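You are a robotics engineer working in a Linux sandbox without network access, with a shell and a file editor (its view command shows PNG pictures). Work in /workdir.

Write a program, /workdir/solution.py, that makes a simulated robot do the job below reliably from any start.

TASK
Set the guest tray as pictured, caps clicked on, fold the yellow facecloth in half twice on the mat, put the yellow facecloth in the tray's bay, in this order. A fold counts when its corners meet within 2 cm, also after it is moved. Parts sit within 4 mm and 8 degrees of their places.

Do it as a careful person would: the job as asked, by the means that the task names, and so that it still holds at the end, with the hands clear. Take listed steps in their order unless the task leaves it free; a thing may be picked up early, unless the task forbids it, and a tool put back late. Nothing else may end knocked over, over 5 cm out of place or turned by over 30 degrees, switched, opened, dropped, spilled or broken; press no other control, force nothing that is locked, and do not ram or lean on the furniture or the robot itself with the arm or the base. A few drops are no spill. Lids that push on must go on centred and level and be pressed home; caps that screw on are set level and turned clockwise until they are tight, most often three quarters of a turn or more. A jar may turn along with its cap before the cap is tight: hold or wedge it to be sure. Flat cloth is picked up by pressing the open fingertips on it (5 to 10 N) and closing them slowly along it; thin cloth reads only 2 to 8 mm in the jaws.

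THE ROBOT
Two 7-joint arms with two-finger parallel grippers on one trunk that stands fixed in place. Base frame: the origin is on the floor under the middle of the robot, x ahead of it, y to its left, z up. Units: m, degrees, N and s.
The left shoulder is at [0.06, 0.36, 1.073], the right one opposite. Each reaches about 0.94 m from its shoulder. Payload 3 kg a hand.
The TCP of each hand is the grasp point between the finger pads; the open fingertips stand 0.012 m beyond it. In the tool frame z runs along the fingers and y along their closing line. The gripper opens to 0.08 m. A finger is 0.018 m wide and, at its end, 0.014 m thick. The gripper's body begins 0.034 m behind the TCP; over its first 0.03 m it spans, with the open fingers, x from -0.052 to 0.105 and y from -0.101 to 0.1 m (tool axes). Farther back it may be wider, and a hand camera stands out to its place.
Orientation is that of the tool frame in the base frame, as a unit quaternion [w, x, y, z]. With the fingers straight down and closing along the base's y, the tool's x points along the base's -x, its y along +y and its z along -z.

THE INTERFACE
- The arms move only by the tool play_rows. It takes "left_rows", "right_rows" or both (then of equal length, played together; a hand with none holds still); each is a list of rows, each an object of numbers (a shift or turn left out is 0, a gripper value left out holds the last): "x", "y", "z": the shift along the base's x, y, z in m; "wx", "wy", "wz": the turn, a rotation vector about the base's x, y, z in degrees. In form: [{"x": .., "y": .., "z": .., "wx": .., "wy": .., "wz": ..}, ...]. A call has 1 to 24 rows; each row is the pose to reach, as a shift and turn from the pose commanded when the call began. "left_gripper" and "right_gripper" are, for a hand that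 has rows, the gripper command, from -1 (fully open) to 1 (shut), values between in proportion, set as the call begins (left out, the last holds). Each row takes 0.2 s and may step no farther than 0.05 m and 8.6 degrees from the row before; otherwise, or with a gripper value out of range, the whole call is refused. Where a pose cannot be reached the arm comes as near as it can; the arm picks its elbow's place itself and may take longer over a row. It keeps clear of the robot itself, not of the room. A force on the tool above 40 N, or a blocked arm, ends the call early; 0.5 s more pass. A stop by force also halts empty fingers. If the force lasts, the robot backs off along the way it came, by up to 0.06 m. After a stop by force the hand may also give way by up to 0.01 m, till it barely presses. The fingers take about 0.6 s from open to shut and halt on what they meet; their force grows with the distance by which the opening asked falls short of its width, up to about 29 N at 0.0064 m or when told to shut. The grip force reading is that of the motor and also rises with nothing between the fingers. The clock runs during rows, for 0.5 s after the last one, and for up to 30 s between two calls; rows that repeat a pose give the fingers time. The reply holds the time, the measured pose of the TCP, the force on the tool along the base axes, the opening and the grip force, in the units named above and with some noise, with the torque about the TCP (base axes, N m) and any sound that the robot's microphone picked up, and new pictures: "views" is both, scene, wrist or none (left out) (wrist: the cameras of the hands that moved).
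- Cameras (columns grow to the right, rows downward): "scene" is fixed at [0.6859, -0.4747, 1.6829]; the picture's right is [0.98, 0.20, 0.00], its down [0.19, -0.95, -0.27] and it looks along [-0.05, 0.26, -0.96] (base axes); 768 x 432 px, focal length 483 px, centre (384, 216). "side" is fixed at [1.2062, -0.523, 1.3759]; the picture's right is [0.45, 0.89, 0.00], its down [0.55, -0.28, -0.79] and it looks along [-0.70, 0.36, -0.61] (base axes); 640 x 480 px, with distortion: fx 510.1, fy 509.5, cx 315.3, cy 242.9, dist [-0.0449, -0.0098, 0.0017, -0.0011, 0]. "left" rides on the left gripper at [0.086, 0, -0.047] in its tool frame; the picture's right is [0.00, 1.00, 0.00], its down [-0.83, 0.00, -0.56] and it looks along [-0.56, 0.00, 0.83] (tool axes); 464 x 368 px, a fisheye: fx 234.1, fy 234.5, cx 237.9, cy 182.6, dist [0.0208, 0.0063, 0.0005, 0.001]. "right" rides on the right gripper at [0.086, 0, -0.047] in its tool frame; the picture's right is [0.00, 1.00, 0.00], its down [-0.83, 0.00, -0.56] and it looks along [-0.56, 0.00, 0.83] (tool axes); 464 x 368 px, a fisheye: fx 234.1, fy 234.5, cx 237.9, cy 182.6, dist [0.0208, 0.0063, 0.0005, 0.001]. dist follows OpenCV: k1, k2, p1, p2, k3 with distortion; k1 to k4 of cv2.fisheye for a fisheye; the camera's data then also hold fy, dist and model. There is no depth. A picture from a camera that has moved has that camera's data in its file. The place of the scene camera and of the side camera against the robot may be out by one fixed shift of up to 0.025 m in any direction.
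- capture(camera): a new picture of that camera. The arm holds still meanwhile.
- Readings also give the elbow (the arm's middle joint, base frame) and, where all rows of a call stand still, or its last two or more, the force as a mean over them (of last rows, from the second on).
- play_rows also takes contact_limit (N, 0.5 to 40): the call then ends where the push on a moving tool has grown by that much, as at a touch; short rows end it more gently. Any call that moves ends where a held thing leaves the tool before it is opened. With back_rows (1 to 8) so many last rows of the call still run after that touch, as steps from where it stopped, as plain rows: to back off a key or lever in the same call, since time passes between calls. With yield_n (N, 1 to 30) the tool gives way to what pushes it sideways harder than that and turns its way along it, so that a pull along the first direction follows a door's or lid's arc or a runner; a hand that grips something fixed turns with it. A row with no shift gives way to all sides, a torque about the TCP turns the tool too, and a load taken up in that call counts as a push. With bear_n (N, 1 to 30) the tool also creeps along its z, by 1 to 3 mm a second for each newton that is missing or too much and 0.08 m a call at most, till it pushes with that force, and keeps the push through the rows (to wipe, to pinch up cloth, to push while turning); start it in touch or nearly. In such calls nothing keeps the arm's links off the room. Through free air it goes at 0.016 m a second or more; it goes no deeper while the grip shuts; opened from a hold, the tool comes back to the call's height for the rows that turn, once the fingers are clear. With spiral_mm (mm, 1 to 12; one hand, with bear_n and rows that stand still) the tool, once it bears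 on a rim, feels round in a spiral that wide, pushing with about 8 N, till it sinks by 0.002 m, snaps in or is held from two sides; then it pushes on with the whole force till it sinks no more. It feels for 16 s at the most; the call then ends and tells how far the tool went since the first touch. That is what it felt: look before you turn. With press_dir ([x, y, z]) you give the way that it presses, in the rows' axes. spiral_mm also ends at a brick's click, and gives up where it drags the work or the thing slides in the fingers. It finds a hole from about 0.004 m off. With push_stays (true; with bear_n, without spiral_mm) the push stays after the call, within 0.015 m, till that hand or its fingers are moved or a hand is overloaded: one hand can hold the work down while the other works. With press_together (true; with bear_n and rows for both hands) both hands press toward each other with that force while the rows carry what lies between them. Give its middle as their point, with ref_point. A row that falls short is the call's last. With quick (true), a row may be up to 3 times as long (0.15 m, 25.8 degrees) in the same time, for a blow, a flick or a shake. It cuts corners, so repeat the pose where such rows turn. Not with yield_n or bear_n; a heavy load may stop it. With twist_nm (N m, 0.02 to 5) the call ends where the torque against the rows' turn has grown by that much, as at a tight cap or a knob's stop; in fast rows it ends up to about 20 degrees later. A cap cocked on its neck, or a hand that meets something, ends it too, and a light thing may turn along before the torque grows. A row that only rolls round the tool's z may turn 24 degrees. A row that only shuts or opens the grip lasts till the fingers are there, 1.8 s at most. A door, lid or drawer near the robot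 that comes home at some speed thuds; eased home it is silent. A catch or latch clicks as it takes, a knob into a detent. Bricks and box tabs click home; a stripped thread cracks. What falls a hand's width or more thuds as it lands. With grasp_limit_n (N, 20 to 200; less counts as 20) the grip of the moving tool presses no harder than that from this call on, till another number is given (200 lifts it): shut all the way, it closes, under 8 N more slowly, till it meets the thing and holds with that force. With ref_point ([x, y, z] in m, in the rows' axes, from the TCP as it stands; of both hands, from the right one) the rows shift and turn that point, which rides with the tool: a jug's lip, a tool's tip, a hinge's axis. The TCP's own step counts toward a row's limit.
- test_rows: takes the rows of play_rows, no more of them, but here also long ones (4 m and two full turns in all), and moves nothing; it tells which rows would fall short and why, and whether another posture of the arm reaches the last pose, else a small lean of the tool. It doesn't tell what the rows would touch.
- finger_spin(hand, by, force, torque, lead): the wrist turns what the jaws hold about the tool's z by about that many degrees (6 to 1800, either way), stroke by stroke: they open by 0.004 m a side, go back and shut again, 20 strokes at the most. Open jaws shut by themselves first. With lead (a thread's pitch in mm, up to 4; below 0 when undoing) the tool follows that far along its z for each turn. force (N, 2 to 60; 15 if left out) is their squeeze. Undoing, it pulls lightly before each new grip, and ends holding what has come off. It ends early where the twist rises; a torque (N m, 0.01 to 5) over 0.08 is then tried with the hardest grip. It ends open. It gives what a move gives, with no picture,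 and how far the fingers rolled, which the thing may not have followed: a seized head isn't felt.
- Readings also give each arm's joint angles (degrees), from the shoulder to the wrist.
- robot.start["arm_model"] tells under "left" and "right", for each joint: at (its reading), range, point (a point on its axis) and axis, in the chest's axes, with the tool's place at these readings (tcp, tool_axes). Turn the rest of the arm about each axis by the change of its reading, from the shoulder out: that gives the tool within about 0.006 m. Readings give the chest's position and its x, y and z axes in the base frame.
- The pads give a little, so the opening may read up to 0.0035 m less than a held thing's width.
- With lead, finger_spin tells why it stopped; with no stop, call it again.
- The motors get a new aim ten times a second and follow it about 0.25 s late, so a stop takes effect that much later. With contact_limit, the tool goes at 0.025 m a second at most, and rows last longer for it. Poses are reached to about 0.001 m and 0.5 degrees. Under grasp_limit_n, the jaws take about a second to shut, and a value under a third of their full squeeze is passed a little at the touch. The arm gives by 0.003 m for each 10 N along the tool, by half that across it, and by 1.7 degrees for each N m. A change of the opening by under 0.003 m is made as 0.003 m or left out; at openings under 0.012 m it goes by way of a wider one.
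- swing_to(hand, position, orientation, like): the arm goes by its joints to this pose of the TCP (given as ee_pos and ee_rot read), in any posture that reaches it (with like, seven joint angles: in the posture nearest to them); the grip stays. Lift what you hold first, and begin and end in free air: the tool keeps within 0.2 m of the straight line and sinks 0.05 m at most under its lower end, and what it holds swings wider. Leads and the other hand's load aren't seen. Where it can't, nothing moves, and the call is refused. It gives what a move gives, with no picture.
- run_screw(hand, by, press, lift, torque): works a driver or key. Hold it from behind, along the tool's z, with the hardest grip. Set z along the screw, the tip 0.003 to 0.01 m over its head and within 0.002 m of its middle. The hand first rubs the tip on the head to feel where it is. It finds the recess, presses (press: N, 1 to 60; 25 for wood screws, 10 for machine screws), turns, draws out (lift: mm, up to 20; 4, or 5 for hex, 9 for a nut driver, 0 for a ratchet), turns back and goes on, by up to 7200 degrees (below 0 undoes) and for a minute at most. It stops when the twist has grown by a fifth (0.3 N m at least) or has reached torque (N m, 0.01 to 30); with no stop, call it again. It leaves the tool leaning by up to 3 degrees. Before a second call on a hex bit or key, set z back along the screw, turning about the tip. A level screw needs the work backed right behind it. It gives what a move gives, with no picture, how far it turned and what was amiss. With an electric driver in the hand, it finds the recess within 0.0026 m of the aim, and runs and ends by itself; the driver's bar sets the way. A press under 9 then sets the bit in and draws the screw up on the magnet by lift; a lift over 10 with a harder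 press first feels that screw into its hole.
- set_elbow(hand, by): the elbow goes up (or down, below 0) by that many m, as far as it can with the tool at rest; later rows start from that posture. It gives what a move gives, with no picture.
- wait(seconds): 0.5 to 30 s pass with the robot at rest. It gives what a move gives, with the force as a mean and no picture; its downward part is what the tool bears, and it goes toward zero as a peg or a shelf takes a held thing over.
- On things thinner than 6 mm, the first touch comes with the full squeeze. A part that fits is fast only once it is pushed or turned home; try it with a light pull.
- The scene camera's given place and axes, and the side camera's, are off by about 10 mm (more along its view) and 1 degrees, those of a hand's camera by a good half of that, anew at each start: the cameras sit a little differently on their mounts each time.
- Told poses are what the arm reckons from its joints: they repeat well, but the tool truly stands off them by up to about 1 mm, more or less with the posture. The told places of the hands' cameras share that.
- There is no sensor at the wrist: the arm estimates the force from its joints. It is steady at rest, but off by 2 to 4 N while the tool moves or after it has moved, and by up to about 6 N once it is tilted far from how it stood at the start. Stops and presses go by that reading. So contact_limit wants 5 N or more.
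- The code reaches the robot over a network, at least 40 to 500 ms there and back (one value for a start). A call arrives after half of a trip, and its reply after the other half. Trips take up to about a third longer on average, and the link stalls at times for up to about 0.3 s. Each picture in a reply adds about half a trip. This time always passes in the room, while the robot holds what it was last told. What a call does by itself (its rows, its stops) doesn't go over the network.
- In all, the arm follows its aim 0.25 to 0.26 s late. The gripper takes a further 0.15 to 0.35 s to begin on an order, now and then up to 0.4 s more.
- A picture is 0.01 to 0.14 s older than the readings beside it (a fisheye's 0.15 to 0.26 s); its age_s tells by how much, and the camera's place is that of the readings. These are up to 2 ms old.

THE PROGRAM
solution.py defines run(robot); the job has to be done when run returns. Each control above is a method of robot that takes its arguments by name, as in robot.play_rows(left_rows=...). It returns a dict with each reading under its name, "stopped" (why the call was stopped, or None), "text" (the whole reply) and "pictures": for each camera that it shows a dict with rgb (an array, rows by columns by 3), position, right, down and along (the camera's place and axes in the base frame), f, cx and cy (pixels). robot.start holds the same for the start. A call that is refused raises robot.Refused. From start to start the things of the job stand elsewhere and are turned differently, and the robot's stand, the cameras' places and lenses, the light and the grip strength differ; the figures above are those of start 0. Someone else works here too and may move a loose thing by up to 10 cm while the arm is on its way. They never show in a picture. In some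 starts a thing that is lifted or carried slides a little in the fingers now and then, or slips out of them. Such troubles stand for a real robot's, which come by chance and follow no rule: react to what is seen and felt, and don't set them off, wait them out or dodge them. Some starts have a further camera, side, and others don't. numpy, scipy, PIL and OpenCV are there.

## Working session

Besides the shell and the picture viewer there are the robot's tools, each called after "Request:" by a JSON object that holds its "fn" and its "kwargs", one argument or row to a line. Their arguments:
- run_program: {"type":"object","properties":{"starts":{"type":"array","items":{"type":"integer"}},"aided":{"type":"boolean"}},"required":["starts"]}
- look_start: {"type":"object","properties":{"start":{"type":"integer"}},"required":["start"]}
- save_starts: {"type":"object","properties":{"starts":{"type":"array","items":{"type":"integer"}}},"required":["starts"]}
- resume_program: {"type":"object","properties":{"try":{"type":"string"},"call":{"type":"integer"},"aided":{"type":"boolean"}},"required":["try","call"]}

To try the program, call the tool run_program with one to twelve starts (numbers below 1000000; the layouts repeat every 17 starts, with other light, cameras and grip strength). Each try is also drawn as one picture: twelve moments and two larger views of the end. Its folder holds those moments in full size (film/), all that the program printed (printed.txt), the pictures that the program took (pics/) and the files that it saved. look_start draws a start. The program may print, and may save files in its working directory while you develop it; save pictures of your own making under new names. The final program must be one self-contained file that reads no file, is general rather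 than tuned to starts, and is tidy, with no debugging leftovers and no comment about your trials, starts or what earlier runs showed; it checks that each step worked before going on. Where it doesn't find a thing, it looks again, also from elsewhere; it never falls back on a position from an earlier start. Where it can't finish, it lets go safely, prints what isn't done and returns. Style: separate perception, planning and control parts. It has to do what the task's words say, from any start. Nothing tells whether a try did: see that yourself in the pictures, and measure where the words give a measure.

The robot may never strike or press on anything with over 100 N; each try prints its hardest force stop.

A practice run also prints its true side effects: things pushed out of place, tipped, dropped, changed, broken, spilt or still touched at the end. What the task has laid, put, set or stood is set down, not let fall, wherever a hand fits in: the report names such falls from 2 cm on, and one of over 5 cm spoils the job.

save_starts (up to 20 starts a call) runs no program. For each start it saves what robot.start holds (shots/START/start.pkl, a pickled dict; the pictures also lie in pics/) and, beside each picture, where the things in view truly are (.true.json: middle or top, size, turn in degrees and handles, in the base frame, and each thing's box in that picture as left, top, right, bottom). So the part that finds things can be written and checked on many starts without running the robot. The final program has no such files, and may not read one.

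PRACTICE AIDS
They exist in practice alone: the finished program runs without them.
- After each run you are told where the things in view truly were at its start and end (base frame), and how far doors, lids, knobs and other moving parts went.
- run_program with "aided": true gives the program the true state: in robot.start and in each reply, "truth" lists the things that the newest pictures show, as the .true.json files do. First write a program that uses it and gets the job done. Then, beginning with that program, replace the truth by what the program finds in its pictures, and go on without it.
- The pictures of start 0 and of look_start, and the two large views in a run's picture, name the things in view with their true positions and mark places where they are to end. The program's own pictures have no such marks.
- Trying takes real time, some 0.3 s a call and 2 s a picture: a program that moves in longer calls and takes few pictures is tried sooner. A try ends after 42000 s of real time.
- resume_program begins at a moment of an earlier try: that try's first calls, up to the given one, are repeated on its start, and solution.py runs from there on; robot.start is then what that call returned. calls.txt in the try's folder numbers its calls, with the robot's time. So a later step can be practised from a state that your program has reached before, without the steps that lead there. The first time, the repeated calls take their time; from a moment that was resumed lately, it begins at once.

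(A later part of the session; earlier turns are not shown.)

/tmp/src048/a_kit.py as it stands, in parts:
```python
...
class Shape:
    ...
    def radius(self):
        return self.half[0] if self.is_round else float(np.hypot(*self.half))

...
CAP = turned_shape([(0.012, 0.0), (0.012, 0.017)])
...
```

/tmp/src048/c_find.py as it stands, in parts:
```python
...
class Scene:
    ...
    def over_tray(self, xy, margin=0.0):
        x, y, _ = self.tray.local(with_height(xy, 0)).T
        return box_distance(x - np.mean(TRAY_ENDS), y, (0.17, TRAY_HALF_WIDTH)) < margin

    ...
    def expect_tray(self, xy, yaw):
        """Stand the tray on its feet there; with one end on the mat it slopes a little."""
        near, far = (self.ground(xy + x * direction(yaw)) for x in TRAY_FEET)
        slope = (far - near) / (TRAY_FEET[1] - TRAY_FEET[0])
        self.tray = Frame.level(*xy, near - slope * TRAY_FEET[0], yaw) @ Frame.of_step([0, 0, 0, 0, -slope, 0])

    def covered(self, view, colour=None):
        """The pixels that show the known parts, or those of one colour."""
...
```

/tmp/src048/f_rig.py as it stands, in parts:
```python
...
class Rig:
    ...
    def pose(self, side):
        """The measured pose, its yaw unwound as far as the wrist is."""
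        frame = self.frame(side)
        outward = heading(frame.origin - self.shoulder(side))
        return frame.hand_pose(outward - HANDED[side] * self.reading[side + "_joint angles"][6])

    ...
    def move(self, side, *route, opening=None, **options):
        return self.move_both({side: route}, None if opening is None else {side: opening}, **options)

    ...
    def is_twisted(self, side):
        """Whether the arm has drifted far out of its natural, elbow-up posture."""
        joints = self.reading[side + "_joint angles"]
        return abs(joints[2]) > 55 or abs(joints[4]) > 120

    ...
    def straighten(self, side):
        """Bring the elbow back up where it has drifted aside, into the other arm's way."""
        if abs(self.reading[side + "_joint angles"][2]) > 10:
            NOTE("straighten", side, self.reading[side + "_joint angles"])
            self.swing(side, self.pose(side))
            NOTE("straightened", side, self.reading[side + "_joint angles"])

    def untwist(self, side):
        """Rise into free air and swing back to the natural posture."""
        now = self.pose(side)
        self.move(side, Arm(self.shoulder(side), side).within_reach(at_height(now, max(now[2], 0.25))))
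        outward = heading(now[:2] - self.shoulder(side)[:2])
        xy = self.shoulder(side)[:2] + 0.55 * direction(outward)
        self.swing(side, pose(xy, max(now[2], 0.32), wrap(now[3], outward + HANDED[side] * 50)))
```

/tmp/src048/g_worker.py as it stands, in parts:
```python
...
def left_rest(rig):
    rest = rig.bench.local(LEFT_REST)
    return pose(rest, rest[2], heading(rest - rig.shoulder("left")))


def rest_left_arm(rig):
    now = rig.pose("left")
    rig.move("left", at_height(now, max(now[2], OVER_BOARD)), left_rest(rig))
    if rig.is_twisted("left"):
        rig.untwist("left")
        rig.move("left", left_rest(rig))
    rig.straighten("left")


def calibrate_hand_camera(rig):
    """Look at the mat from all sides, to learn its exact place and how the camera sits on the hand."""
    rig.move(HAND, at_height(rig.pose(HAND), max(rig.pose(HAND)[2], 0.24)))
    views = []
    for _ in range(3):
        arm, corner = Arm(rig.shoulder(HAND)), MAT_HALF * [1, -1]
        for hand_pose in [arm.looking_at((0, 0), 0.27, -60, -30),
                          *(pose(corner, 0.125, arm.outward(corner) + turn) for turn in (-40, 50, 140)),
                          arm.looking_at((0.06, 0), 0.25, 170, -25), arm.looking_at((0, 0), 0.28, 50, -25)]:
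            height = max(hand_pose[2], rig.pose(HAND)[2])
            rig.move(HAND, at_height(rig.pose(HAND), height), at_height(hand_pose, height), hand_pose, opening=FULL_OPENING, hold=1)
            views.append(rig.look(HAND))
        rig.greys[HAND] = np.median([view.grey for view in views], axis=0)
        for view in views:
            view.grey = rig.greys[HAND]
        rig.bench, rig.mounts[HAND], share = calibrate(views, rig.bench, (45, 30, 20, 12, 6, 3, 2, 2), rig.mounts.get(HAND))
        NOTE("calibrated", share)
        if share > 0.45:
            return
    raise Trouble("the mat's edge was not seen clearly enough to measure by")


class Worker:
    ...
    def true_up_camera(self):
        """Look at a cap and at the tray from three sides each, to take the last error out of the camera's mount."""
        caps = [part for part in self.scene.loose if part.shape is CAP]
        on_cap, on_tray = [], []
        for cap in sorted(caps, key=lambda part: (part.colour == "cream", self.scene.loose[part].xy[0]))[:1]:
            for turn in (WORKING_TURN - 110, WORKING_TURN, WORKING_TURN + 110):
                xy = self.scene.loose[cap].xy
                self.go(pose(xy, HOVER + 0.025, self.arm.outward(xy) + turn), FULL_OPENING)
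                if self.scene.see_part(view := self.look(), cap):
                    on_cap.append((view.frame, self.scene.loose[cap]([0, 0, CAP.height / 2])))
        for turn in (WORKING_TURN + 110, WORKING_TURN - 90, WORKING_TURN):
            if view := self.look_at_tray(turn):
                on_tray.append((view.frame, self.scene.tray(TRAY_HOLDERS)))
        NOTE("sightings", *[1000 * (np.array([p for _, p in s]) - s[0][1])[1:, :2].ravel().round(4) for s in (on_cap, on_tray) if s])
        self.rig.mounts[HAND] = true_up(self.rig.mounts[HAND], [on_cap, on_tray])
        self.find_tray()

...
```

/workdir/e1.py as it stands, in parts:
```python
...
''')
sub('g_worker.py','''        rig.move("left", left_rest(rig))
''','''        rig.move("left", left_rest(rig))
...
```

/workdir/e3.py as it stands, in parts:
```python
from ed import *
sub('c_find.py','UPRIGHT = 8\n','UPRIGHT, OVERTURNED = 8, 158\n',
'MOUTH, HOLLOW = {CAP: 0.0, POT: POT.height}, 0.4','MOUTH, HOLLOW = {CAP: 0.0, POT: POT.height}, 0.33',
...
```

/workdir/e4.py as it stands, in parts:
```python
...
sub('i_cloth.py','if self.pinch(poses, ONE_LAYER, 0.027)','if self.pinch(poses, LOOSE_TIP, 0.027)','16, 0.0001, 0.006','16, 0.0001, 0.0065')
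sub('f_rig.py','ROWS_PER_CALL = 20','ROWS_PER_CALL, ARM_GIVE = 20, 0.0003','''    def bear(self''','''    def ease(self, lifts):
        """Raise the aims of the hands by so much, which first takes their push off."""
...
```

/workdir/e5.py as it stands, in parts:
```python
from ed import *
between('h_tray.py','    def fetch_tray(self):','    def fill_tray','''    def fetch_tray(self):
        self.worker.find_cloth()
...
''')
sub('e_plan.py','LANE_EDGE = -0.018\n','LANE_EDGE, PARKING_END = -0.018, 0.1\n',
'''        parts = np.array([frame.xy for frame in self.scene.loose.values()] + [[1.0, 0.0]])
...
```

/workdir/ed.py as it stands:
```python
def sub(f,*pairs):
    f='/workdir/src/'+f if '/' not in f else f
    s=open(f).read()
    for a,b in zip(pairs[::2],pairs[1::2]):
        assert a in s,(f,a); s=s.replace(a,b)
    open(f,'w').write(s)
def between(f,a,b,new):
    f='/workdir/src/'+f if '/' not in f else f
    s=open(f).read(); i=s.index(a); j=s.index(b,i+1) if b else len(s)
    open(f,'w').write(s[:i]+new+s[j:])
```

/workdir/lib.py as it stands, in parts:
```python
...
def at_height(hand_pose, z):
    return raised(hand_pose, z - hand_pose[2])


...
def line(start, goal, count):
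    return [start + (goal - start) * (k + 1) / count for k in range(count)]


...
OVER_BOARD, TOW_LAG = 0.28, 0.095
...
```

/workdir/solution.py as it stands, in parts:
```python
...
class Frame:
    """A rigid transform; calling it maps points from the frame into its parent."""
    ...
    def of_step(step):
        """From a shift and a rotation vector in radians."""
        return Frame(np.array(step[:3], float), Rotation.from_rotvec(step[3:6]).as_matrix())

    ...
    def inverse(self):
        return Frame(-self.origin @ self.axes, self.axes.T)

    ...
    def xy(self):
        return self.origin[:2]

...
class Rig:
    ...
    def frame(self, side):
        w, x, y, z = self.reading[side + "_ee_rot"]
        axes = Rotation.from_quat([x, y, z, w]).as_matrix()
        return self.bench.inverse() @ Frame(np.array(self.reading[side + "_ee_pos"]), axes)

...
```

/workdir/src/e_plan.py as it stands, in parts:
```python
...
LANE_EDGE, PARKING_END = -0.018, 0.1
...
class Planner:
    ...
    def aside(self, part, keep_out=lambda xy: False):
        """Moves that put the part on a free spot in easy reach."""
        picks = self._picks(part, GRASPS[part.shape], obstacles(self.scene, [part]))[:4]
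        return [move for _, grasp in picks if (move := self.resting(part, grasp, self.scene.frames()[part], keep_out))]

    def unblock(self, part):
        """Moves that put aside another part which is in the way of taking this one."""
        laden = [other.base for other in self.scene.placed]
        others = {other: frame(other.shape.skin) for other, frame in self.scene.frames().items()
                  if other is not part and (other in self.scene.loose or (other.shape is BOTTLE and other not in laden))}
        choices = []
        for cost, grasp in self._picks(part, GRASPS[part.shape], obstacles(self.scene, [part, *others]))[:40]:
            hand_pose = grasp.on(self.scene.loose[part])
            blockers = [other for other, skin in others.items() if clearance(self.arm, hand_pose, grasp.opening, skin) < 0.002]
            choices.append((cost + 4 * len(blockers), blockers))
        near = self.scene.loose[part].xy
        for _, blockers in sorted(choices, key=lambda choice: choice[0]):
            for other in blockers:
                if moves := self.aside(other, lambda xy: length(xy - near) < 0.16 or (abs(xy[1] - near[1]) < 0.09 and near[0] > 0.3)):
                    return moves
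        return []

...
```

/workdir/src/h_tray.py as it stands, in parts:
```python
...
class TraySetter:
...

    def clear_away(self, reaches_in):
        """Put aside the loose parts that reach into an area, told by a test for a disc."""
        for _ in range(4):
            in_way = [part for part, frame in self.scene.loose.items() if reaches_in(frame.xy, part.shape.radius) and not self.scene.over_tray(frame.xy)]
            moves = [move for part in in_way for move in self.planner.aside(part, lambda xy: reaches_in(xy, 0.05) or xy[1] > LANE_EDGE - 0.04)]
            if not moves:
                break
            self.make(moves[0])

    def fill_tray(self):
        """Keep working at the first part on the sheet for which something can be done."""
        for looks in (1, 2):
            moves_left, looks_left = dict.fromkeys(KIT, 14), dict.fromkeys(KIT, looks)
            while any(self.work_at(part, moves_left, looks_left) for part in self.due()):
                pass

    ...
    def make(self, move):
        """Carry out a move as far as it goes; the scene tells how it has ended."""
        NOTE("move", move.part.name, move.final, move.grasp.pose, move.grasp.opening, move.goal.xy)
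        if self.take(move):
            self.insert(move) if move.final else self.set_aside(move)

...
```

```bash
cd /workdir && cat > e6.py <<'E'
from ed import *
between('h_tray.py','    def clear_away','    def fill_tray','''    def clear_away(self, reaches_in):
        """Put aside the parts on the table that reach into an area, as told by their middle and radius."""
        for _ in range(4):
            moves = [move for part, frame in self.scene.loose.items()
                     if reaches_in(frame.xy, part.shape.radius) and not self.scene.over_tray(frame.xy) for move in self.planner.out_of_lane(part)]
            if not moves:
                break
            self.make(moves[0])

''')
sub('e_plan.py','''    def unblock(self, part):
''','''    def out_of_lane(self, part):
        """Moves that put the part out of the tray's way; a low one may ride along in the middle of the bay."""
        may_ride = part.shape.height < 0.03
        return self.aside(part, lambda xy: xy[1] > LANE_EDGE - 0.04 and not (may_ride and self.scene.over_tray(xy, -0.06)))

    def unblock(self, part):
''')
sub('c_find.py','''        """Stand the tray on its feet there; with one end on the mat it slopes a little."""
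''','''        """Stand the tray on its feet there, with what lies in it; with one end on the mat it slopes a little."""
        riders = {part: self.tray.inverse() @ frame for part, frame in self.loose.items() if self.over_tray(frame.xy)}
''','''@ Frame.of_step([0, 0, 0, 0, -slope, 0])
''','''@ Frame.of_step([0, 0, 0, 0, -slope, 0])
        self.loose.update({part: self.tray @ frame for part, frame in riders.items()})
''')
sub('g_worker.py','''        caps = [part for part in self.scene.loose if part.shape is CAP]
''','''        caps = [part for part, frame in self.scene.loose.items() if part.shape is CAP and not self.scene.over_tray(frame.xy)]
''')
E
./py e6.py && python build.py && grep -n "expect_tray" solution.py && cat src/a_kit.py | sed -n 1,109p; ls runs | tail -5; cat runs/049*/printed.txt | tail -40; cat exp/rep.py
```

```text
746:    def expect_tray(self, xy, yaw):
775:            self.expect_tray(frame.xy, frame.yaw)
2215:                    self.scene.expect_tray(self.worker.pose[:2] - TRAY_ENDS[0] * direction(goal.yaw), goal.yaw)


# ======================================================================================
# The things of the job: their sizes, colours and places in the picture
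# ======================================================================================

TABLE_HEIGHT = 0.74
TABLE_END, TABLE_FRONT = -0.182, -0.208
MAT_HALF, MAT_TOP = np.array([0.148, 0.158]), 0.003

# The instruction board leans back behind the tray.
BOARD_SPAN, BOARD_FOOT, BOARD_LEAN, BOARD_LENGTH = (-0.005, 0.45), 0.184, 29.0, 0.32

# Colours are (ln R/G, ln G/B), taken against the grey of the table.
COLOURS = {"mat": (-0.19, 0.11), "wood": (0.155, 0.32), "yellow": (0.27, 0.95), "teal": (-0.85, -0.01),
           "pink": (0.46, -0.17), "cream": (0.04, 0.135), "orange": (0.55, 0.7), "blue": (-0.27, -0.38),
           "green": (-0.2, 0.27), "brown": (0.22, 0.17)}

# The tray's frame lies under the middle of its bay.
TRAY_BESIDE_MAT = np.array([0.27, 0.08])
TRAY_ENDS, TRAY_HALF_WIDTH, TRAY_FLOOR, TRAY_WALL = (-0.085, 0.255), 0.084, 0.008, 0.021
TRAY_FEET, TRAY_HOLDERS = (-0.06, 0.235), (0.16, 0.0, TRAY_WALL)
SOCKETS = [(0.1093 + 0.04065 * k, 0.05) for k in range(4)]
DISH_FRAME, POT_RING = (0.1338, -0.0396), (0.2163, -0.0396)
TRAY_RIMS = ([resample(rectangle(0.085, TRAY_HALF_WIDTH, TRAY_WALL, (x, 0)), 0.005) for x in (0.0, 0.17)]
             + [resample(rectangle(0.0375, 0.0275, 0.0135, DISH_FRAME), 0.004), circle(0.025, 0.0185, POT_RING)]
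             + [circle(0.018, 0.026, centre) for centre in SOCKETS])


@dataclass(frozen=True, eq=False)
class Shape:
    """A kind of part. Its frame lies under its middle, with x along its longer side.

    A label hides the colour between two heights; sure is the share of outline that identifies it.
    """
    half: tuple
    height: float
    solids: tuple
    is_round: bool = False
    hollow: bool = False
    label: tuple = None
    sure: float = 0.7

    @property
    def radius(self):
        return self.half[0] if self.is_round else float(np.hypot(*self.half))

    def width_at(self, height):
        """The width of the round solid that begins nearest below that height."""
        return 2 * max(ring[:, 0].max() for ring in [rings for rings in self.solids if rings[0][0, 2] <= height][-1])

    @cached_property
    def skin(self):
        """Points all over its outside."""
        points = []
        for rings in self.solids:
            for low, high in zip(rings, rings[1:]):
                for share in np.linspace(0, 1, 2 + int((high[0, 2] - low[0, 2]) / 0.006)):
                    points.append(resample(low + share * (high - low), 0.004))
        return np.vstack(points + [resample(self.solids[-1][-1] * [0.5, 0.5, 1], 0.006)])


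def turned_shape(*solids, **traits):
    rings = tuple(tuple(circle(radius, z) for radius, z in profile) for profile in solids)
    radius = max(radius for profile in solids for radius, _ in profile)
    return Shape((radius, radius), solids[-1][-1][1], rings, is_round=True, **traits)


def block_shape(half, height, corner, bevel=0.0, **traits):
    levels = ((bevel, 0.0), (0.0, bevel), (0.0, height - bevel), (bevel, height))
    rings = tuple(rounded(half[0] - inset, half[1] - inset, corner - inset, z) for inset, z in levels)
    return Shape(half, height, (rings,), **traits)


BOTTLE = turned_shape([(0.013, 0.0), (0.015, 0.004), (0.015, 0.061), (0.009, 0.068)],
                      [(0.0075, 0.068), (0.0075, 0.08)], label=(0.02, 0.054), sure=0.45)
CAP = turned_shape([(0.012, 0.0), (0.012, 0.017)])
POT = turned_shape([(0.022, 0.0), (0.022, 0.046)], hollow=True, sure=0.45)
LID = turned_shape([(0.018, 0.0), (0.018, 0.008)], [(0.023, 0.008), (0.023, 0.018)])
DISH = block_shape((0.035, 0.025), 0.019, 0.004, hollow=True, sure=0.85)
REST = block_shape((0.031, 0.021), 0.012, 0.001)
SOAP = block_shape((0.025, 0.016), 0.018, 0.005, bevel=0.003)
DISH_RIM = resample(rounded(0.0335, 0.0235, 0.003, DISH.height), 0.003)


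@dataclass(frozen=True, eq=False)
class Part:
    """A part, and its place in the tray's frame: where it stands and on which other part."""
    name: str
    shape: Shape
    colour: str
    place: tuple
    base: "Part" = None


def kit():
    """The parts in the order of the instruction sheet."""
    colours = ("teal", "pink", "cream", "orange")
    bottles = [Part(f"{c} bottle", BOTTLE, c, (*xy, TRAY_FLOOR)) for c, xy in zip(colours, SOCKETS)]
    caps = [Part(f"{b.colour} cap", CAP, b.colour, (*b.place[:2], TRAY_FLOOR + 0.068), b) for b in bottles]
    dish = Part("soap dish", DISH, None, (*DISH_FRAME, TRAY_FLOOR))
    rest = Part("soap rest", REST, "brown", (*DISH_FRAME, TRAY_FLOOR + 0.004), dish)
    soap = Part("soap", SOAP, "green", (*DISH_FRAME, TRAY_FLOOR + 0.016), dish)
    pot = Part("cotton pot", POT, "blue", (*POT_RING, TRAY_FLOOR))
    lid = Part("pot lid", LID, "wood", (*POT_RING, TRAY_FLOOR + 0.039), pot)
    return [*bottles, *caps, dish, rest, soap, pot, lid]


KIT = kit()
048_start122
048_start123
048_start124
048_start125
049_start117
clock: 793.4
left_ee_pos: [0.2844, -0.0853, 0.9007]
left_ee_rot: [-0.001, 0.406, 0.914, -0.002]
left_force: [-0.5, -0.4, -1.6]
left_ft_torque: [-0.05, -0.04, 0.06]
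left_gripper_width: 0.0602
left_finger_force: 0.2
left_joint angles: [-3.9, 19.2, 65.7, 136.4, -28.0, 38.8, 35.2]
left_elbow: [0.201, 0.2941, 1.3599]
left hand out of reach, approached as far as the arm can: row 3 (row 3: the arm would meet the other arm; short by 0.012 m and 0.0 degrees)
right_ee_pos: [0.4221, -0.2238, 0.9151]
right_ee_rot: [-0.005, 0.916, -0.402, -0.001]
right_force: [0.4, 0.9, 0.8]
right_ft_torque: [-0.06, 0.18, -0.05]
right_gripper_width: 0.0597
right_finger_force: 0.0
right_joint angles: [9.2, -11.4, 12.2, 158.2, 5.5, 32.8, -116.1]
right_elbow: [0.0731, -0.3401, 1.399]
left joints allow a turn about the tool's z of: [40.0, -10.0]
right joints allow a turn about the tool's z of: [0.0, -100.0]
chest position: [0.0004, -0.0, 1.0731]
chest axes: [[1.0, 0.0, -0.0003], [0.0, 1.0, 0.0], [0.0003, 0.0, 1.0]]
import json,glob
from PIL import Image
def pic(n):
    f=glob.glob('/workdir/runs/048_start117/pics/%03d_right.png'%n)[0]
    d=json.load(open(f[:-3]+'json')); d['rgb']=np.array(Image.open(f).convert('RGB')); return d
def prepare(rig):
    ns=sorted(int(f.split('/')[-1][:3]) for f in glob.glob('/workdir/runs/048_start117/pics/*_right.png'))[1:7]
    rig.bench=Frame.level(.415,-.164,.74,0)
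    views=[View(pic(n),rig.bench) for n in ns]
    rig.greys[HAND]=np.median([v.grey for v in views],axis=0)
    for v in views: v.grey=rig.greys[HAND]
    rig.bench,rig.mounts[HAND],share=calibrate(views,rig.bench,(45,30,20,12,6,3,2,2),None)
    w=Worker(rig); w.scene.expect_tray(np.array([.267,.08]),0)
    for p in KIT: w.scene.placed[p]=Frame.level(*p.place,0)
    f=Folder(w)
    for k,n in enumerate((372,397)): f.planner.opening_grips(ClothSight(View(pic(n),rig.bench,rig.mounts[HAND],rig.greys[HAND])),.03*k,None)
    return f
def run(robot):
    print(robot.start['text'])
    if robot.start['clock']>800:
        robot.capture(camera='scene'); robot.capture(camera='left'); return
    if 'arm_model' not in robot.start: robot.start['arm_model']=pickle.load(open('/workdir/shots/0/start.pkl','rb'))['arm_model']
    rig=Rig(robot); HOOK(rig); f=prepare(rig)
    call=rig._call
    def c(*a,**k):
        r=call(*a,**k); log('   J',*[(rig.reading[s+'_joint angles'],rig.reading[s+'_elbow'],rig.pose(s).round(3).tolist()) for s in('left','right')]); return r
    rig._call=c
    rest_left_arm(rig); s=f.look(); f.open_out(s,f.planner.opening_grips(s,.06,None))
```

```bash
cd /workdir && cat > e7.py <<'E'
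from ed import *
between('g_worker.py','def rest_left_arm(rig):','def calibrate_hand_camera','''def rest_left_arm(rig):
    """Take the left hand up and back; where the other arm hems it in, it first edges away."""
    rest = left_rest(rig)
    for _ in range(3):
        now = rig.pose("left")
        if not rig.move("left", at_height(now, max(now[2], OVER_BOARD)), rest):
            break
        rig.move("left", line(rig.pose("left"), rest, 8)[0])
    if rig.is_twisted("left"):
        rig.untwist("left")
        rig.move("left", rest)
    rig.straighten("left")


''')
sub('f_rig.py','''        """Bring the elbow back up where it has drifted aside, into the other arm's way."""
        if abs(self.reading[side + "_joint angles"][2]) > 10:
''','''        """Bring the elbow back up where it has drifted aside, into the other arm's way. One that has flipped over needs more room."""
        if 10 < abs(self.reading[side + "_joint angles"][2]) < 90:
''')
E
./py e7.py; ls runs/049_start117 runs/04[89]* -d; head -3 runs/049_start117/calls.txt; tail -3 runs/049_start117/calls.txt; ls runs/049_start117; cut -c1-260 runs/049_start117/log.txt 2>/dev/null| head -60
```

```text
runs/048_start114
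runs/048_start115
runs/048_start116
runs/048_start117
runs/048_start118
runs/048_start119
runs/048_start120
runs/048_start121
runs/048_start122
runs/048_start123
runs/048_start124
runs/048_start125
runs/049_start117
runs/049_start117
1 0.1 s capture
2 3.7 s play_rows
3 5.2 s swing_to
383 823.7 s play_rows
384 828.0 s play_rows
385 829.2 s swing_to
calls.txt
d
film
film.png
log.txt
pics
printed.txt
solution.py
 #1 n=16 t=794.9  l [0.2834, -0.0861, 0.902] F[0.2, 0.3, -0.8] w60.2 g0  left hand out of reach, approached as far as the arm can: row 1 (row 1: the arm would meet the other arm; short by 0.04 m and 0.0 degrees)
    miss l [ -36.6 -486.1 -228. ] [ 0.2  0.1 56.7]
   J ([-3.9, 19.1, 65.9, 136.3, -27.8, 39.0, 35.1], [0.2001, 0.2941, 1.361], [-0.132, 0.078, 0.162, -47.905, -0.012, -0.256]) ([9.1, -11.5, 12.1, 158.1, 5.4, 32.9, -116.2], [0.0731, -0.3401, 1.399], [0.008, -0.06, 0.176, 132.608, 0.335, -0.478])
 #2 n=3 t=795.8  l [0.2834, -0.0861, 0.902] F[0.2, 0.3, -0.8] w60.2 g0  left hand out of reach, approached as far as the arm can: row 1 (row 1: the arm would meet the other arm; short by 0.029 m and 0.0 degrees)
    miss l [  0.   0. -88.] [ 0. -0.  0.]
   J ([-3.9, 19.1, 65.9, 136.3, -27.8, 39.0, 35.1], [0.2001, 0.2941, 1.361], [-0.132, 0.078, 0.162, -47.905, -0.012, -0.256]) ([9.1, -11.5, 12.1, 158.1, 5.4, 32.9, -116.2], [0.0731, -0.3401, 1.399], [0.008, -0.06, 0.176, 132.608, 0.335, -0.478])
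 REFUSED swing_to it found no way there; nothing moved
 #3 n=14 t=800.5  l [0.3201, 0.3994, 1.1297] F[0.1, -0.2, 0.0] w60.2 g0  
    miss l [ 0.1 -0.6 -0.3] [-0.1  0.1 -0.1]
   J ([-124.5, 79.3, 141.6, 151.5, -38.6, 101.9, 46.7], [-0.067, 0.635, 1.1949], [-0.095, 0.564, 0.39, 8.829, -0.105, 0.123]) ([9.1, -11.4, 12.1, 158.2, 5.4, 32.8, -116.2], [0.0731, -0.3401, 1.399], [0.007, -0.06, 0.176, 132.608, 0.335, -0.478])
> straighten left [-124.5, 79.3, 141.6, 151.5, -38.6, 101.9, 46.7]
 #4 swing_to t=804.3 {'hand': 'left', 'position': [0.3201, 0.39939999999999987, 1.1297], 'orientation': [np.float64(-0.0010000300013500232), np.float64(-0.07700231010395517), np.float64(0.9970299113460174), np.float64(0.0010000300013500813)], 'like': [-8.61369
> straightened left [-72.1, -12.7, 94.6, 151.4, -77.6, 123.0, -21.7]
 #5 n=17 t=808.4 {'right_gripper': -1.0} r [0.4356, -0.1285, 1.0161] F[1.9, 0.2, 1.0] w79.6 g0  the left wrist leant on something, up to 7 N | stops so far: 1
    miss r [-0.3 -0.3 -0.3] [ 0.3 -0.1  0.2]
   J ([-72.2, -12.6, 94.8, 151.4, -77.6, 123.0, -21.7], [0.115, 0.2629, 1.3801], [-0.019, 0.607, 0.404, 72.869, -52.788, 160.031]) ([0.6, -7.0, 35.3, 131.9, -9.5, 69.3, -35.5], [0.0881, -0.3123, 1.3949], [0.021, 0.036, 0.276, 75.159, -19.913, -0.379])
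 #6 capture right straightened left
 #7 test every row is in reach
> grip ('left', [-0.155, 0.076, 0.018, -45.748, 0.0, 0.0]) ('right', [-0.015, -0.077, 0.018, 134.252, 0.0, 0.0])
> rank 0
 #8 n=13 t=812.3 {'right_gripper': -0.1} r [0.3997, -0.2412, 1.0196] F[1.8, 0.1, 0.7] w43.5 g0  stops so far: 1
    miss r [-0.3 -0.1 -0.4] [ 0.3  0.  -0.1]
   J ([-72.2, -12.7, 94.8, 151.4, -77.6, 122.9, -21.8], [0.115, 0.262, 1.3798], [-0.018, 0.607, 0.404, 72.869, -52.788, 160.031]) ([11.9, -30.3, 7.4, 156.4, 4.7, 53.6, -118.7], [-0.0291, -0.3681, 1.387], [-0.015, -0.077, 0.28, 134.351, -0.017, -0.256])
 #9 n=15 t=813.7 {'left_gripper': -0.1} l [0.3897, 0.4173, 1.1376] F[5.8, 3.9, -4.7] w44.3 g0 STOP stopped in row 4 (left hand): the arm was blocked; the commanded pose is now the measured one the left wrist leant on something, up to 11 N | stops so far: 2 | s
    miss l [ 38.7 151.7  35.1] [-22.1  10.   26.4]
   J ([-77.3, -19.3, 103.1, 148.6, -69.5, 121.5, -17.0], [0.1121, 0.2232, 1.3649], [-0.025, 0.582, 0.398, 66.455, -49.661, 152.121]) ([11.9, -30.3, 7.4, 156.4, 4.7, 53.6, -118.6], [-0.0291, -0.3681, 1.387], [-0.015, -0.077, 0.28, 134.201, -0.061, -0.15])
 #10 n=5 t=816.4 {'left_gripper': -0.5, 'right_gripper': -0.5} l [0.3887, 0.4175, 1.1377] F[5.6, 2.7, -5.3] w60.2 g0 r [0.3997, -0.2413, 1.0197] F[1.3, -0.3, 0.0] w59.7 g0  stops so far: 2
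    miss l [-1.   0.2  0.1] [ 0.1 -0.   0.1]
    miss r [-0.3 -0.2 -0.3] [ 0.1 -0.   0.1]
   J ([-77.0, -19.1, 102.8, 148.9, -69.6, 121.6, -16.9], [0.111, 0.2238, 1.3662], [-0.026, 0.582, 0.398, 66.514, -49.702, 152.063]) ([11.9, -30.3, 7.4, 156.4, 4.7, 53.6, -118.6], [-0.0291, -0.3681, 1.387], [-0.015, -0.077, 0.28, 134.201, 0.045, -0.106])
 #11 n=4 t=818.0  l [0.3874, 0.4179, 1.1878] F[6.6, 3.8, -5.9] w60.2 g0 r [0.3988, -0.2416, 1.0702] F[0.4, 1.7, 0.1] w59.7 g0  stops so far: 2
    miss l [-1.3  0.4  0.1] [ 0.1 -0.1  0. ]
    miss r [-0.9 -0.3  0.5] [ 0.   0.1 -0. ]
   J ([-50.6, -16.1, 75.9, 149.9, -76.3, 125.4, -24.0], [0.0789, 0.257, 1.382], [-0.028, 0.582, 0.448, 66.502, -49.8, 151.93]) ([12.2, -34.2, 6.5, 151.5, 4.1, 62.4, -118.5], [-0.0491, -0.3739, 1.38], [-0.016, -0.077, 0.33, 134.201, -0.061, -0.15])
 #12 n=5 t=819.5  l [0.3871, 0.419, 1.1273] F[6.5, 4.6, -5.0] w60.2 g0 r [0.3992, -0.2402, 1.0526] F[-0.2, 1.3, -0.1] w59.7 g0 STOP stopped in row 4 (left hand): the force on the tool passed its limit at 101 N (the readings are from after the stop); the comman
    miss l [ -1.6   1.5 107.3] [ 0.   0.4 -0.1]
    miss r [-0.5  1.1 32.6] [ 0.   0.1 -0. ]
   J ([-81.7, -20.2, 107.5, 148.6, -68.2, 121.2, -15.3], [0.1191, 0.2179, 1.3611], [-0.028, 0.583, 0.387, 66.724, -49.281, 152.205]) ([12.5, -33.0, 6.6, 153.4, 4.2, 59.3, -118.3], [-0.0429, -0.3731, 1.3829], [-0.016, -0.076, 0.313, 134.201, -0.061, -0.15])
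 #13 n=18 t=823.7  l [0.3551, 0.4071, 1.1293] F[4.2, 2.8, -3.5] w60.2 g0  stops so far: 3, the hardest at 101 N
    miss l [ 0.6 -2.7  0.7] [-0.3  0.2 -0.2]
   J ([-60.3, -23.2, 72.5, 133.3, -30.8, 115.1, 18.4], [0.0779, 0.2329, 1.3731], [-0.06, 0.571, 0.389, 38.713, -25.151, 78.682]) ([12.5, -33.0, 6.6, 153.3, 4.2, 59.4, -118.3], [-0.0429, -0.3731, 1.3829], [-0.016, -0.077, 0.312, 134.201, 0.045, -0.106])
 #14 n=18 t=828.0  l [0.3196, 0.4006, 1.1302] F[-0.3, -0.3, -0.3] w60.2 g0  stops so far: 3, the hardest at 101 N
    miss l [-0.4  0.6  0.2] [ 0.2 -0.1  0.2]
   J ([-25.7, -57.8, 12.2, 155.2, 10.7, 82.1, -12.3], [-0.1351, 0.2472, 1.3089], [-0.095, 0.565, 0.39, 8.372, 0.098, -0.237]) ([12.5, -33.0, 6.5, 153.3, 4.2, 59.4, -118.3], [-0.0429, -0.3731, 1.3829], [-0.016, -0.077, 0.312, 134.201, -0.016, -0.256])
> straighten left [-25.7, -57.8, 12.2, 155.2, 10.7, 82.1, -12.3]
 #15 swing_to t=829.2 {'hand': 'left', 'position': [0.3196, 0.40059999999999985, 1.1302], 'orientation': [np.float64(0.0010003286619569912), np.float64(-0.0730239923228645), np.float64(0.9973276759711778), np.float64(-0.0020006573239140972)], 'like': [-8.91028
> straightened left [-10.7, -56.4, 1.3, 155.5, 1.2, 80.9, -1.8]
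```

```bash
cd /workdir && grep -n " 79[0-9]\.[0-9] s" runs/049_start117/calls.txt; grep -l "swing_to" runs/04*/log.txt | wc -l; grep -h "swing_to.*'left'" runs/0[34]*/log.txt | sed -E "s/.*'position': \[([^]]*)\].*/\1/" | awk -F, '{printf "%.2f %.2f %.2f\n",$1,$2,$3}' | sort | uniq -c | sort -rn | head -20
```

```text
368:368 790.2 s play_rows
369:369 791.6 s play_rows
370:370 793.4 s play_rows
371:371 794.9 s play_rows
372:372 795.8 s play_rows
73
    414 0.32 0.40 1.13
     54 0.60 0.44 1.13
     38 0.60 0.44 0.99
     27 0.60 0.45 1.13
     16 0.60 0.45 0.99
```

View /workdir/runs/049_start117/film.png

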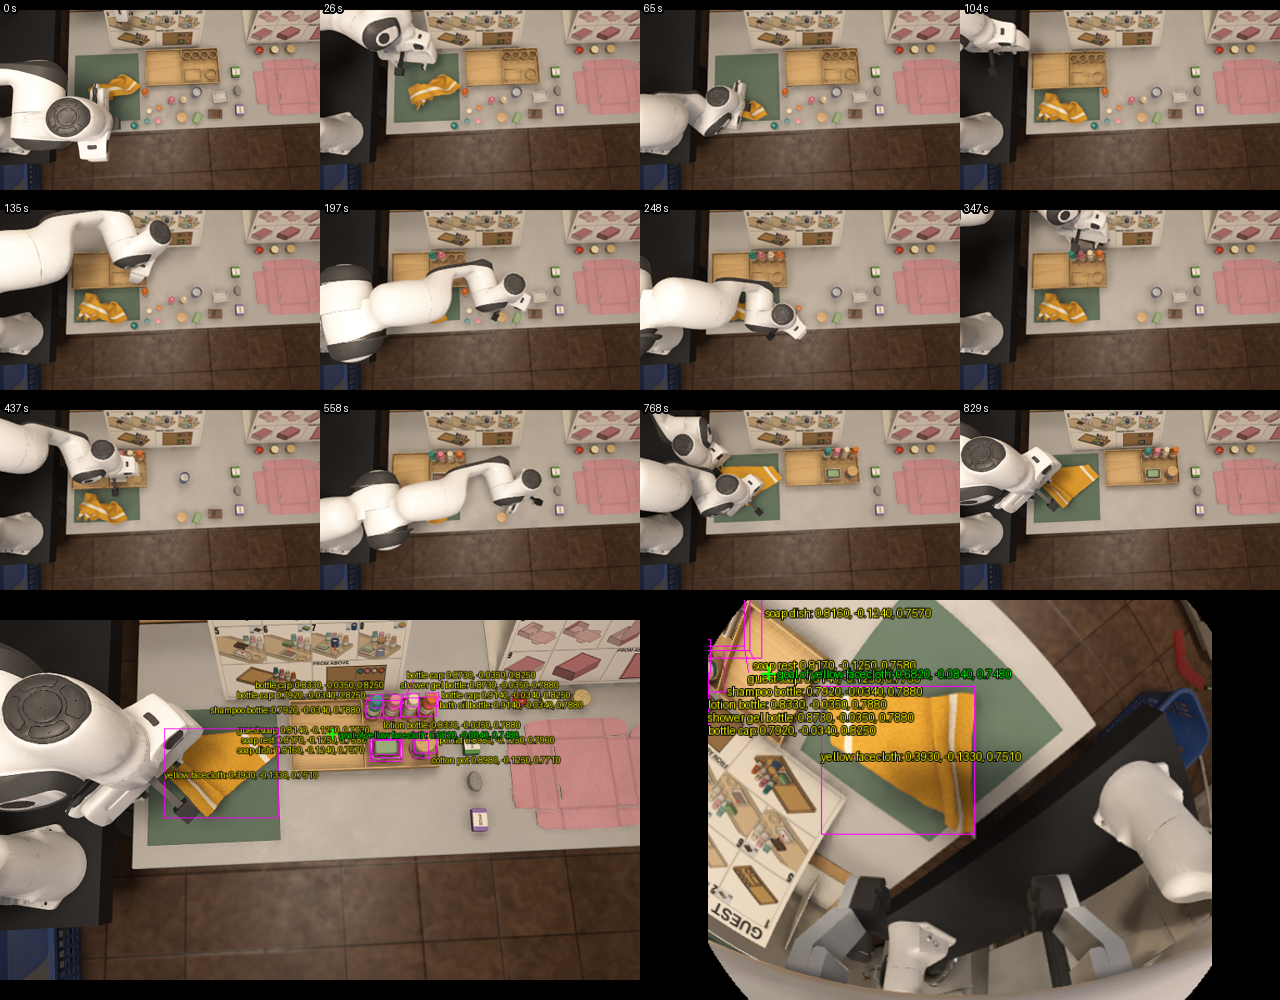

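```bash
cd /workdir && grep -h -A3 "swing_to.*'left', 'position': \[0.\(59\|60\)" runs/0[34]*/log.txt | grep -c "leant\|STOP"; grep -A3 "swing_to.*'left', 'position': \[0.\(59\|60\)" runs/0[34]*/log.txt | grep "leant\|STOP" | cut -c1-250; echo; grep -h "> straighten left" runs/0[34]*/log.txt | awk -F, '{printf "%d\n",$3/10}' | sort -n | uniq -c; grep -A3 "swing_to.*'left', 'position': \[0.3" runs/0[34]*/log.txt | grep "leant\|STOP" | cut -c1-250; echo; grep -h "> straighten right" runs/0[34]*/log.txt | awk -F, '{printf "%d\n",$3/10}' | sort -n | uniq -c; grep "leant" runs/04*/log.txt | cut -c1-220 | head -30
```

```text
21
runs/040_start0/log.txt: #501 swing_to t=1254.5 {'hand': 'left', 'position': [0.6036836916946298, 0.44421253971997676, 0.99], 'orientation': [np.float64(0.0), np.float64(-0.07700208090997698), np.float64(0.9970309320856265), np.float64(0.0)], 'like':
runs/040_start0/log.txt: #522 swing_to t=1303.6 {'hand': 'left', 'position': [0.6037213622870374, 0.44342134137563627, 0.99], 'orientation': [np.float64(0.0), np.float64(-0.07799735798487802), np.float64(0.9969535656926951), np.float64(0.0)], 'like':
runs/040_start0/log.txt: #544 swing_to t=1356.4 {'hand': 'left', 'position': [0.6037454302945988, 0.44326453754325323, 0.99], 'orientation': [np.float64(0.0), np.float64(-0.07799417124937547), np.float64(0.9969538150040467), np.float64(0.0)], 'like':
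runs/040_start14/log.txt: #407 swing_to t=846.9 {'hand': 'left', 'position': [0.6037444326158881, 0.44261633453693433, 0.99], 'orientation': [np.float64(0.0), np.float64(-0.07799629573836117), np.float64(0.9969536487977232), np.float64(0.0)], 'like':
runs/040_start14/log.txt: #426 swing_to t=887.6 {'hand': 'left', 'position': [0.6036140432033141, 0.4435689657237984, 0.99], 'orientation': [np.float64(0.0), np.float64(-0.07700140184219145), np.float64(0.9970309845307403), np.float64(0.0)], 'like': 
runs/040_start14/log.txt: #452 swing_to t=942.9 {'hand': 'left', 'position': [0.6034513582775718, 0.4446204537110408, 0.99], 'orientation': [np.float64(0.0), np.float64(-0.0760121145045997), np.float64(0.9971068941936665), np.float64(0.0)], 'like': [
runs/040_start14/log.txt: #473 swing_to t=984.3 {'hand': 'left', 'position': [0.6038581152461593, 0.4420655444738542, 0.99], 'orientation': [np.float64(0.0), np.float64(-0.07600749105594283), np.float64(0.9971072466406915), np.float64(0.0)], 'like': 
runs/040_start8/log.txt: #689 swing_to t=1405.5 {'hand': 'left', 'position': [0.603380753088818, 0.445072658196561, 0.99], 'orientation': [np.float64(0.0), np.float64(-0.07799243431841967), np.float64(0.9969539508869438), np.float64(0.0)], 'like': [-
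runs/040_start8/log.txt: #716 swing_to t=1462.0 {'hand': 'left', 'position': [0.6031728473446144, 0.4463901493663735, 0.99], 'orientation': [np.float64(0.0), np.float64(-0.07800189403435996), np.float64(0.9969532108013156), np.float64(0.0)], 'like': 
runs/040_start8/log.txt: #741 swing_to t=1515.9 {'hand': 'left', 'position': [0.603453451218158, 0.44460701128791363, 0.99], 'orientation': [np.float64(0.0), np.float64(-0.07600718551923075), np.float64(0.9971072699310968), np.float64(0.0)], 'like': 
runs/040_start8/log.txt: #766 swing_to t=1571.2 {'hand': 'left', 'position': [0.603392675535851, 0.44509647153846715, 0.99], 'orientation': [np.float64(0.0), np.float64(-0.0779962957383613), np.float64(0.9969536487977232), np.float64(0.0)], 'like': [
runs/040_start8/log.txt: #791 swing_to t=1621.9 {'hand': 'left', 'position': [0.6037036268959675, 0.4430841316166568, 0.99], 'orientation': [np.float64(0.0), np.float64(-0.07700140184219159), np.float64(0.9970309845307403), np.float64(0.0)], 'like': 
runs/040_start8/log.txt: #816 swing_to t=1673.2 {'hand': 'left', 'position': [0.6032118416401125, 0.44551165261898124, 0.99], 'orientation': [np.float64(0.0), np.float64(-0.07700064621938787), np.float64(0.997031042887731), np.float64(0.0)], 'like': 
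runs/040_start8/log.txt: #841 swing_to t=1725.8 {'hand': 'left', 'position': [0.6032269409224248, 0.4454156617247677, 0.99], 'orientation': [np.float64(0.0), np.float64(-0.07302022560954045), np.float64(0.9973304601043387), np.float64(0.0)], 'like': 
runs/040_start8/log.txt: #866 swing_to t=1776.2 {'hand': 'left', 'position': [0.6030217637729027, 0.44733478155331813, 0.99], 'orientation': [np.float64(0.0), np.float64(-0.07998143942305797), np.float64(0.9967963529968474), np.float64(0.0)], 'like':
runs/040_start8/log.txt: #893 swing_to t=1828.9 {'hand': 'left', 'position': [0.6027124076290121, 0.4487266896820325, 0.99], 'orientation': [np.float64(0.0), np.float64(-0.07402261211167574), np.float64(0.9972565632254141), np.float64(0.0)], 'like': 
runs/040_start8/log.txt: #918 swing_to t=1881.1 {'hand': 'left', 'position': [0.6038559093514079, 0.44254085578830565, 0.99], 'orientation': [np.float64(0.0), np.float64(-0.07501274244724583), np.float64(0.9971825752942853), np.float64(0.0)], 'like':
runs/040_start8/log.txt: #943 swing_to t=1932.1 {'hand': 'left', 'position': [0.6033272296546358, 0.4459475273424493, 0.99], 'orientation': [np.float64(0.0), np.float64(-0.07898942055855339), np.float64(0.996875454327081), np.float64(0.0)], 'like': [
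runs/040_start8/log.txt: #968 swing_to t=1984.4 {'hand': 'left', 'position': [0.6030995446284378, 0.44737282168370457, 0.99], 'orientation': [np.float64(0.0), np.float64(-0.07898981294179956), np.float64(0.9968754232357319), np.float64(0.0)], 'like':
runs/040_start8/log.txt: #994 swing_to t=2038.0 {'hand': 'left', 'position': [0.6034463213085568, 0.4441083126359247, 0.99], 'orientation': [np.float64(0.0), np.float64(-0.07401028392660579), np.float64(0.9972574782237048), np.float64(0.0)], 'like': 
runs/040_start8/log.txt: #1019 swing_to t=2092.4 {'hand': 'left', 'position': [0.6032388171555632, 0.44524008303249835, 0.99], 'orientation': [np.float64(0.0), np.float64(-0.07799403915278069), np.float64(0.9969538253382825), np.float64(0.0)], 'like'

      1 -2
     49 -1
    273 1
     87 2
      2 3
      2 14
runs/049_start117/log.txt: #4 swing_to t=804.3 {'hand': 'left', 'position': [0.3201, 0.39939999999999987, 1.1297], 'orientation': [np.float64(-0.0010000300013500232), np.float64(-0.07700231010395517), np.float64(0.9970299113460174), np.float64(0.0010
runs/049_start117/log.txt- #5 n=17 t=808.4 {'right_gripper': -1.0} r [0.4356, -0.1285, 1.0161] F[1.9, 0.2, 1.0] w79.6 g0  the left wrist leant on something, up to 7 N | stops so far: 1

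      5 -5
      6 -4
     18 -3
     39 -2
     95 -1
    128 1
     22 2
      1 3
      2 4
      1 5
runs/040_start1/log.txt: #233 n=2 t=572.2 {'contact_limit': 7} r [0.7389, -0.0787, 0.7881] F[-1.5, 1.6, 1.4] w23.0 g44 STOP stopped in row 2 (right hand): the arm was blocked (forearm on something outside); the commanded
runs/040_start10/log.txt: #399 n=8 t=902.4 {'left_gripper': 1.0, 'right_gripper': 1.0, 'bear_n': 8, 'grasp_limit_n': 29} l [0.4574, -0.0073, 0.769] F[-1.3, -1.5, 8.0] w2.6 g26 r [0.4909, -0.1999, 0.7601] F[-3.2, -2.1, 7.
runs/040_start7/log.txt: #226 n=2 t=487.8 {'contact_limit': 7} r [0.7359, -0.0897, 0.7726] F[-2.4, -1.4, 0.8] w22.6 g36  right hand out of reach, approached as far as the arm can: row 2 (row 2: joint 6 at its end (1 is a
runs/040_start7/log.txt: #227 n=5 t=489.6 {'right_gripper': 0.225} r [0.7363, -0.0892, 0.7735] F[-2.4, -1.7, -0.1] w30.7 g0  the right forearm leant on something, up to 19 N
runs/040_start7/log.txt: #228 n=3 t=490.9  r [0.7356, -0.0908, 0.8164] F[-1.9, -0.6, -0.3] w30.7 g0  the right forearm leant on something, up to 18 N
runs/041_start39/log.txt: #831 n=12 t=1830.6 {'bear_n': 8} l [0.5062, -0.1921, 0.7585] F[1.5, 2.4, -0.2] w44.0 g0 r [0.3494, -0.3001, 0.7767] F[2.5, 0.4, 3.1] w44.0 g0 STOP stopped in row 10 (right hand): the arm was blo
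runs/041_start39/log.txt: #832 n=8 t=1832.6 {'left_gripper': 1.0, 'right_gripper': 1.0, 'bear_n': 8, 'grasp_limit_n': 29} l [0.509, -0.1907, 0.7594] F[-0.8, 1.2, 1.4] w3.5 g27 r [0.348, -0.2997, 0.7745] F[3.0, -0.2, 2.0]
runs/041_start39/log.txt: #847 n=12 t=1866.4 {'bear_n': 8} l [0.5085, -0.1768, 0.76] F[-3.2, -0.4, 6.1] w44.5 g0 r [0.348, -0.3019, 0.7704] F[4.1, 1.2, 4.2] w44.0 g0  the right forearm leant on something, up to 35 N | ha
runs/041_start39/log.txt: #848 n=8 t=1867.6 {'left_gripper': 1.0, 'right_gripper': 1.0, 'bear_n': 8, 'grasp_limit_n': 29} l [0.5092, -0.1754, 0.7587] F[-1.8, 1.6, -0.6] w22.7 g0 r [0.3478, -0.3024, 0.77] F[2.0, 1.7, 2.5]
runs/041_start39/log.txt: #849 n=1 t=1869.1  l [0.5087, -0.1749, 0.7585] F[-0.5, 0.6, 1.7] w5.0 g3 r [0.3473, -0.3021, 0.7697] F[0.5, 1.5, 2.9] w6.5 g4  the left forearm leant on something, up to 8 N | hardest press of b
runs/041_start39/log.txt: #850 n=14 t=1873.0  l [0.6105, -0.1092, 1.0304] F[1.4, 4.2, -0.4] w4.5 g2 r [0.5932, -0.2796, 1.0327] F[0.9, 2.5, 1.1] w6.3 g3 STOP stopped in row 14 (left hand): the arm was blocked (arm near t
runs/041_start40/log.txt: #464 n=12 t=1051.8 {'bear_n': 8} l [0.5433, -0.1729, 0.7595] F[-2.3, -1.8, 4.2] w44.2 g0 r [0.3392, -0.263, 0.757] F[5.4, -3.0, 8.4] w42.8 g0  the right forearm leant on something, up to 35 N | 
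runs/041_start40/log.txt: #465 n=8 t=1053.8 {'left_gripper': 1.0, 'right_gripper': 1.0, 'bear_n': 8, 'grasp_limit_n': 29} l [0.5429, -0.1726, 0.7602] F[0.0, -0.6, 0.6] w4.2 g32 r [0.3385, -0.2616, 0.7569] F[1.2, 1.4, 1.4
runs/041_start42/log.txt: #1263 n=12 t=2647.2 {'bear_n': 8} l [0.3242, 0.0163, 0.7583] F[0.2, 1.3, -1.5] w44.3 g0 r [0.3967, -0.1583, 0.7589] F[-0.5, 0.9, 4.6] w44.0 g0 STOP stopped in row 12 (left hand): the arm was blo
runs/041_start44/log.txt: #827 n=12 t=1803.7 {'bear_n': 8} l [0.5196, -0.0253, 0.7631] F[-0.3, 1.3, 0.3] w43.9 g0 r [0.3764, -0.2183, 0.7637] F[0.6, 0.3, 1.0] w44.2 g0 STOP stopped in row 11 (left hand): the arm was bloc
runs/041_start44/log.txt: #828 n=8 t=1807.3 {'left_gripper': 1.0, 'right_gripper': 1.0, 'bear_n': 8, 'grasp_limit_n': 29} l [0.5215, -0.0225, 0.7606] F[-4.6, -0.9, 8.0] w2.3 g36 r [0.3768, -0.2178, 0.7607] F[1.6, 4.3, 7.
runs/041_start44/log.txt: #829 n=1 t=1808.2  l [0.5215, -0.0225, 0.7606] F[-4.6, -0.8, 8.0] w2.3 g36 r [0.3768, -0.2178, 0.7607] F[1.7, 4.3, 7.5] w2.0 g34  the right forearm leant on something, up to 20 N | hardest press
runs/041_start44/log.txt: #830 n=13 t=1812.3  l [0.6675, -0.2302, 1.0462] F[-0.2, 0.3, -0.1] w2.3 g36 r [0.5264, -0.3703, 1.0477] F[0.2, 3.1, -0.6] w1.7 g34  the right forearm leant on something, up to 20 N | hardest pre
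runs/041_start44/log.txt: #985 n=12 t=2143.4 {'bear_n': 8} l [0.4438, 0.0079, 0.7625] F[-0.2, 0.3, 1.7] w43.9 g0 r [0.3878, -0.2177, 0.7601] F[1.5, 1.6, 8.4] w43.9 g0  the left forearm leant on something, up to 25 N | ha
runs/041_start44/log.txt: #986 n=8 t=2147.0 {'left_gripper': 1.0, 'right_gripper': 1.0, 'bear_n': 8, 'grasp_limit_n': 29} l [0.4446, 0.0079, 0.7596] F[2.8, 1.2, 6.2] w4.3 g33 r [0.3883, -0.2171, 0.7604] F[2.2, 1.5, 7.2] 
runs/041_start44/log.txt: #987 n=1 t=2147.9  l [0.4446, 0.0079, 0.7596] F[2.7, 1.2, 6.2] w4.3 g34 r [0.3883, -0.2171, 0.7604] F[2.3, 1.3, 7.2] w4.6 g36  the right forearm leant on something, up to 14 N | hardest press of
runs/041_start44/log.txt: #988 n=16 t=2148.9  l [0.4451, 0.0013, 0.7778] F[-1.4, 0.4, 1.0] w4.3 g33 r [0.3902, -0.2159, 0.7804] F[-0.8, 1.3, -1.1] w4.3 g36 STOP stopped in row 3 (right hand): the arm was blocked (forearm
runs/041_start44/log.txt: #1159 n=12 t=2536.7 {'bear_n': 8} l [0.4282, -0.0002, 0.7614] F[-0.5, -0.7, 1.5] w44.2 g0 r [0.4222, -0.2307, 0.7576] F[-1.5, 8.2, 10.9] w43.6 g0  the left forearm leant on something, up to 34 N
runs/041_start44/log.txt: #1160 n=8 t=2540.5 {'left_gripper': 1.0, 'right_gripper': 1.0, 'bear_n': 8, 'grasp_limit_n': 29} l [0.43, -0.0002, 0.7597] F[2.6, 0.1, 7.2] w4.3 g36 r [0.4245, -0.2306, 0.7577] F[4.2, -1.4, 8.3]
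runs/041_start44/log.txt: #1161 n=1 t=2541.4  l [0.43, -0.0002, 0.7597] F[2.6, 0.1, 7.3] w4.3 g36 r [0.4245, -0.2306, 0.7577] F[4.2, -1.4, 8.3] w5.0 g36  the left forearm leant on something, up to 15 N | hardest press of
runs/041_start44/log.txt: #1162 n=16 t=2542.2  l [0.43, -0.0003, 0.7602] F[-2.2, -1.9, 4.2] w4.3 g36 r [0.4243, -0.2307, 0.7581] F[-1.5, 2.3, 3.0] w5.0 g36 STOP stopped in row 1 (left hand): the arm was blocked (forearm 
runs/041_start44/log.txt: #1163 n=19 t=2543.3  l [0.4324, -0.0018, 0.7629] F[2.5, -0.7, 1.4] w4.3 g36 r [0.425, -0.232, 0.7603] F[-0.1, 1.8, 0.3] w5.0 g36 STOP stopped in row 3 (left hand): the arm was blocked (arm near 
runs/042_start56/log.txt: #405 n=2 t=821.0 {'contact_limit': 7} r [0.6166, -0.3022, 0.7614] F[-0.1, 0.5, 1.3] w23.0 g38  the right forearm leant on something, up to 8 N | stops so far: 1, the hardest at 40 N
runs/042_start56/log.txt: #406 n=5 t=822.9 {'right_gripper': 0.225} r [0.6165, -0.3023, 0.7614] F[-0.3, 0.7, 1.4] w31.1 g0  the right forearm leant on something, up to 8 N | stops so far: 1, the hardest at 40 N
runs/042_start56/log.txt: #407 n=3 t=824.1  r [0.6167, -0.3027, 0.8055] F[-1.2, 0.3, -1.7] w31.1 g0  the right forearm leant on something, up to 7 N | stops so far: 1, the hardest at 40 N
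```

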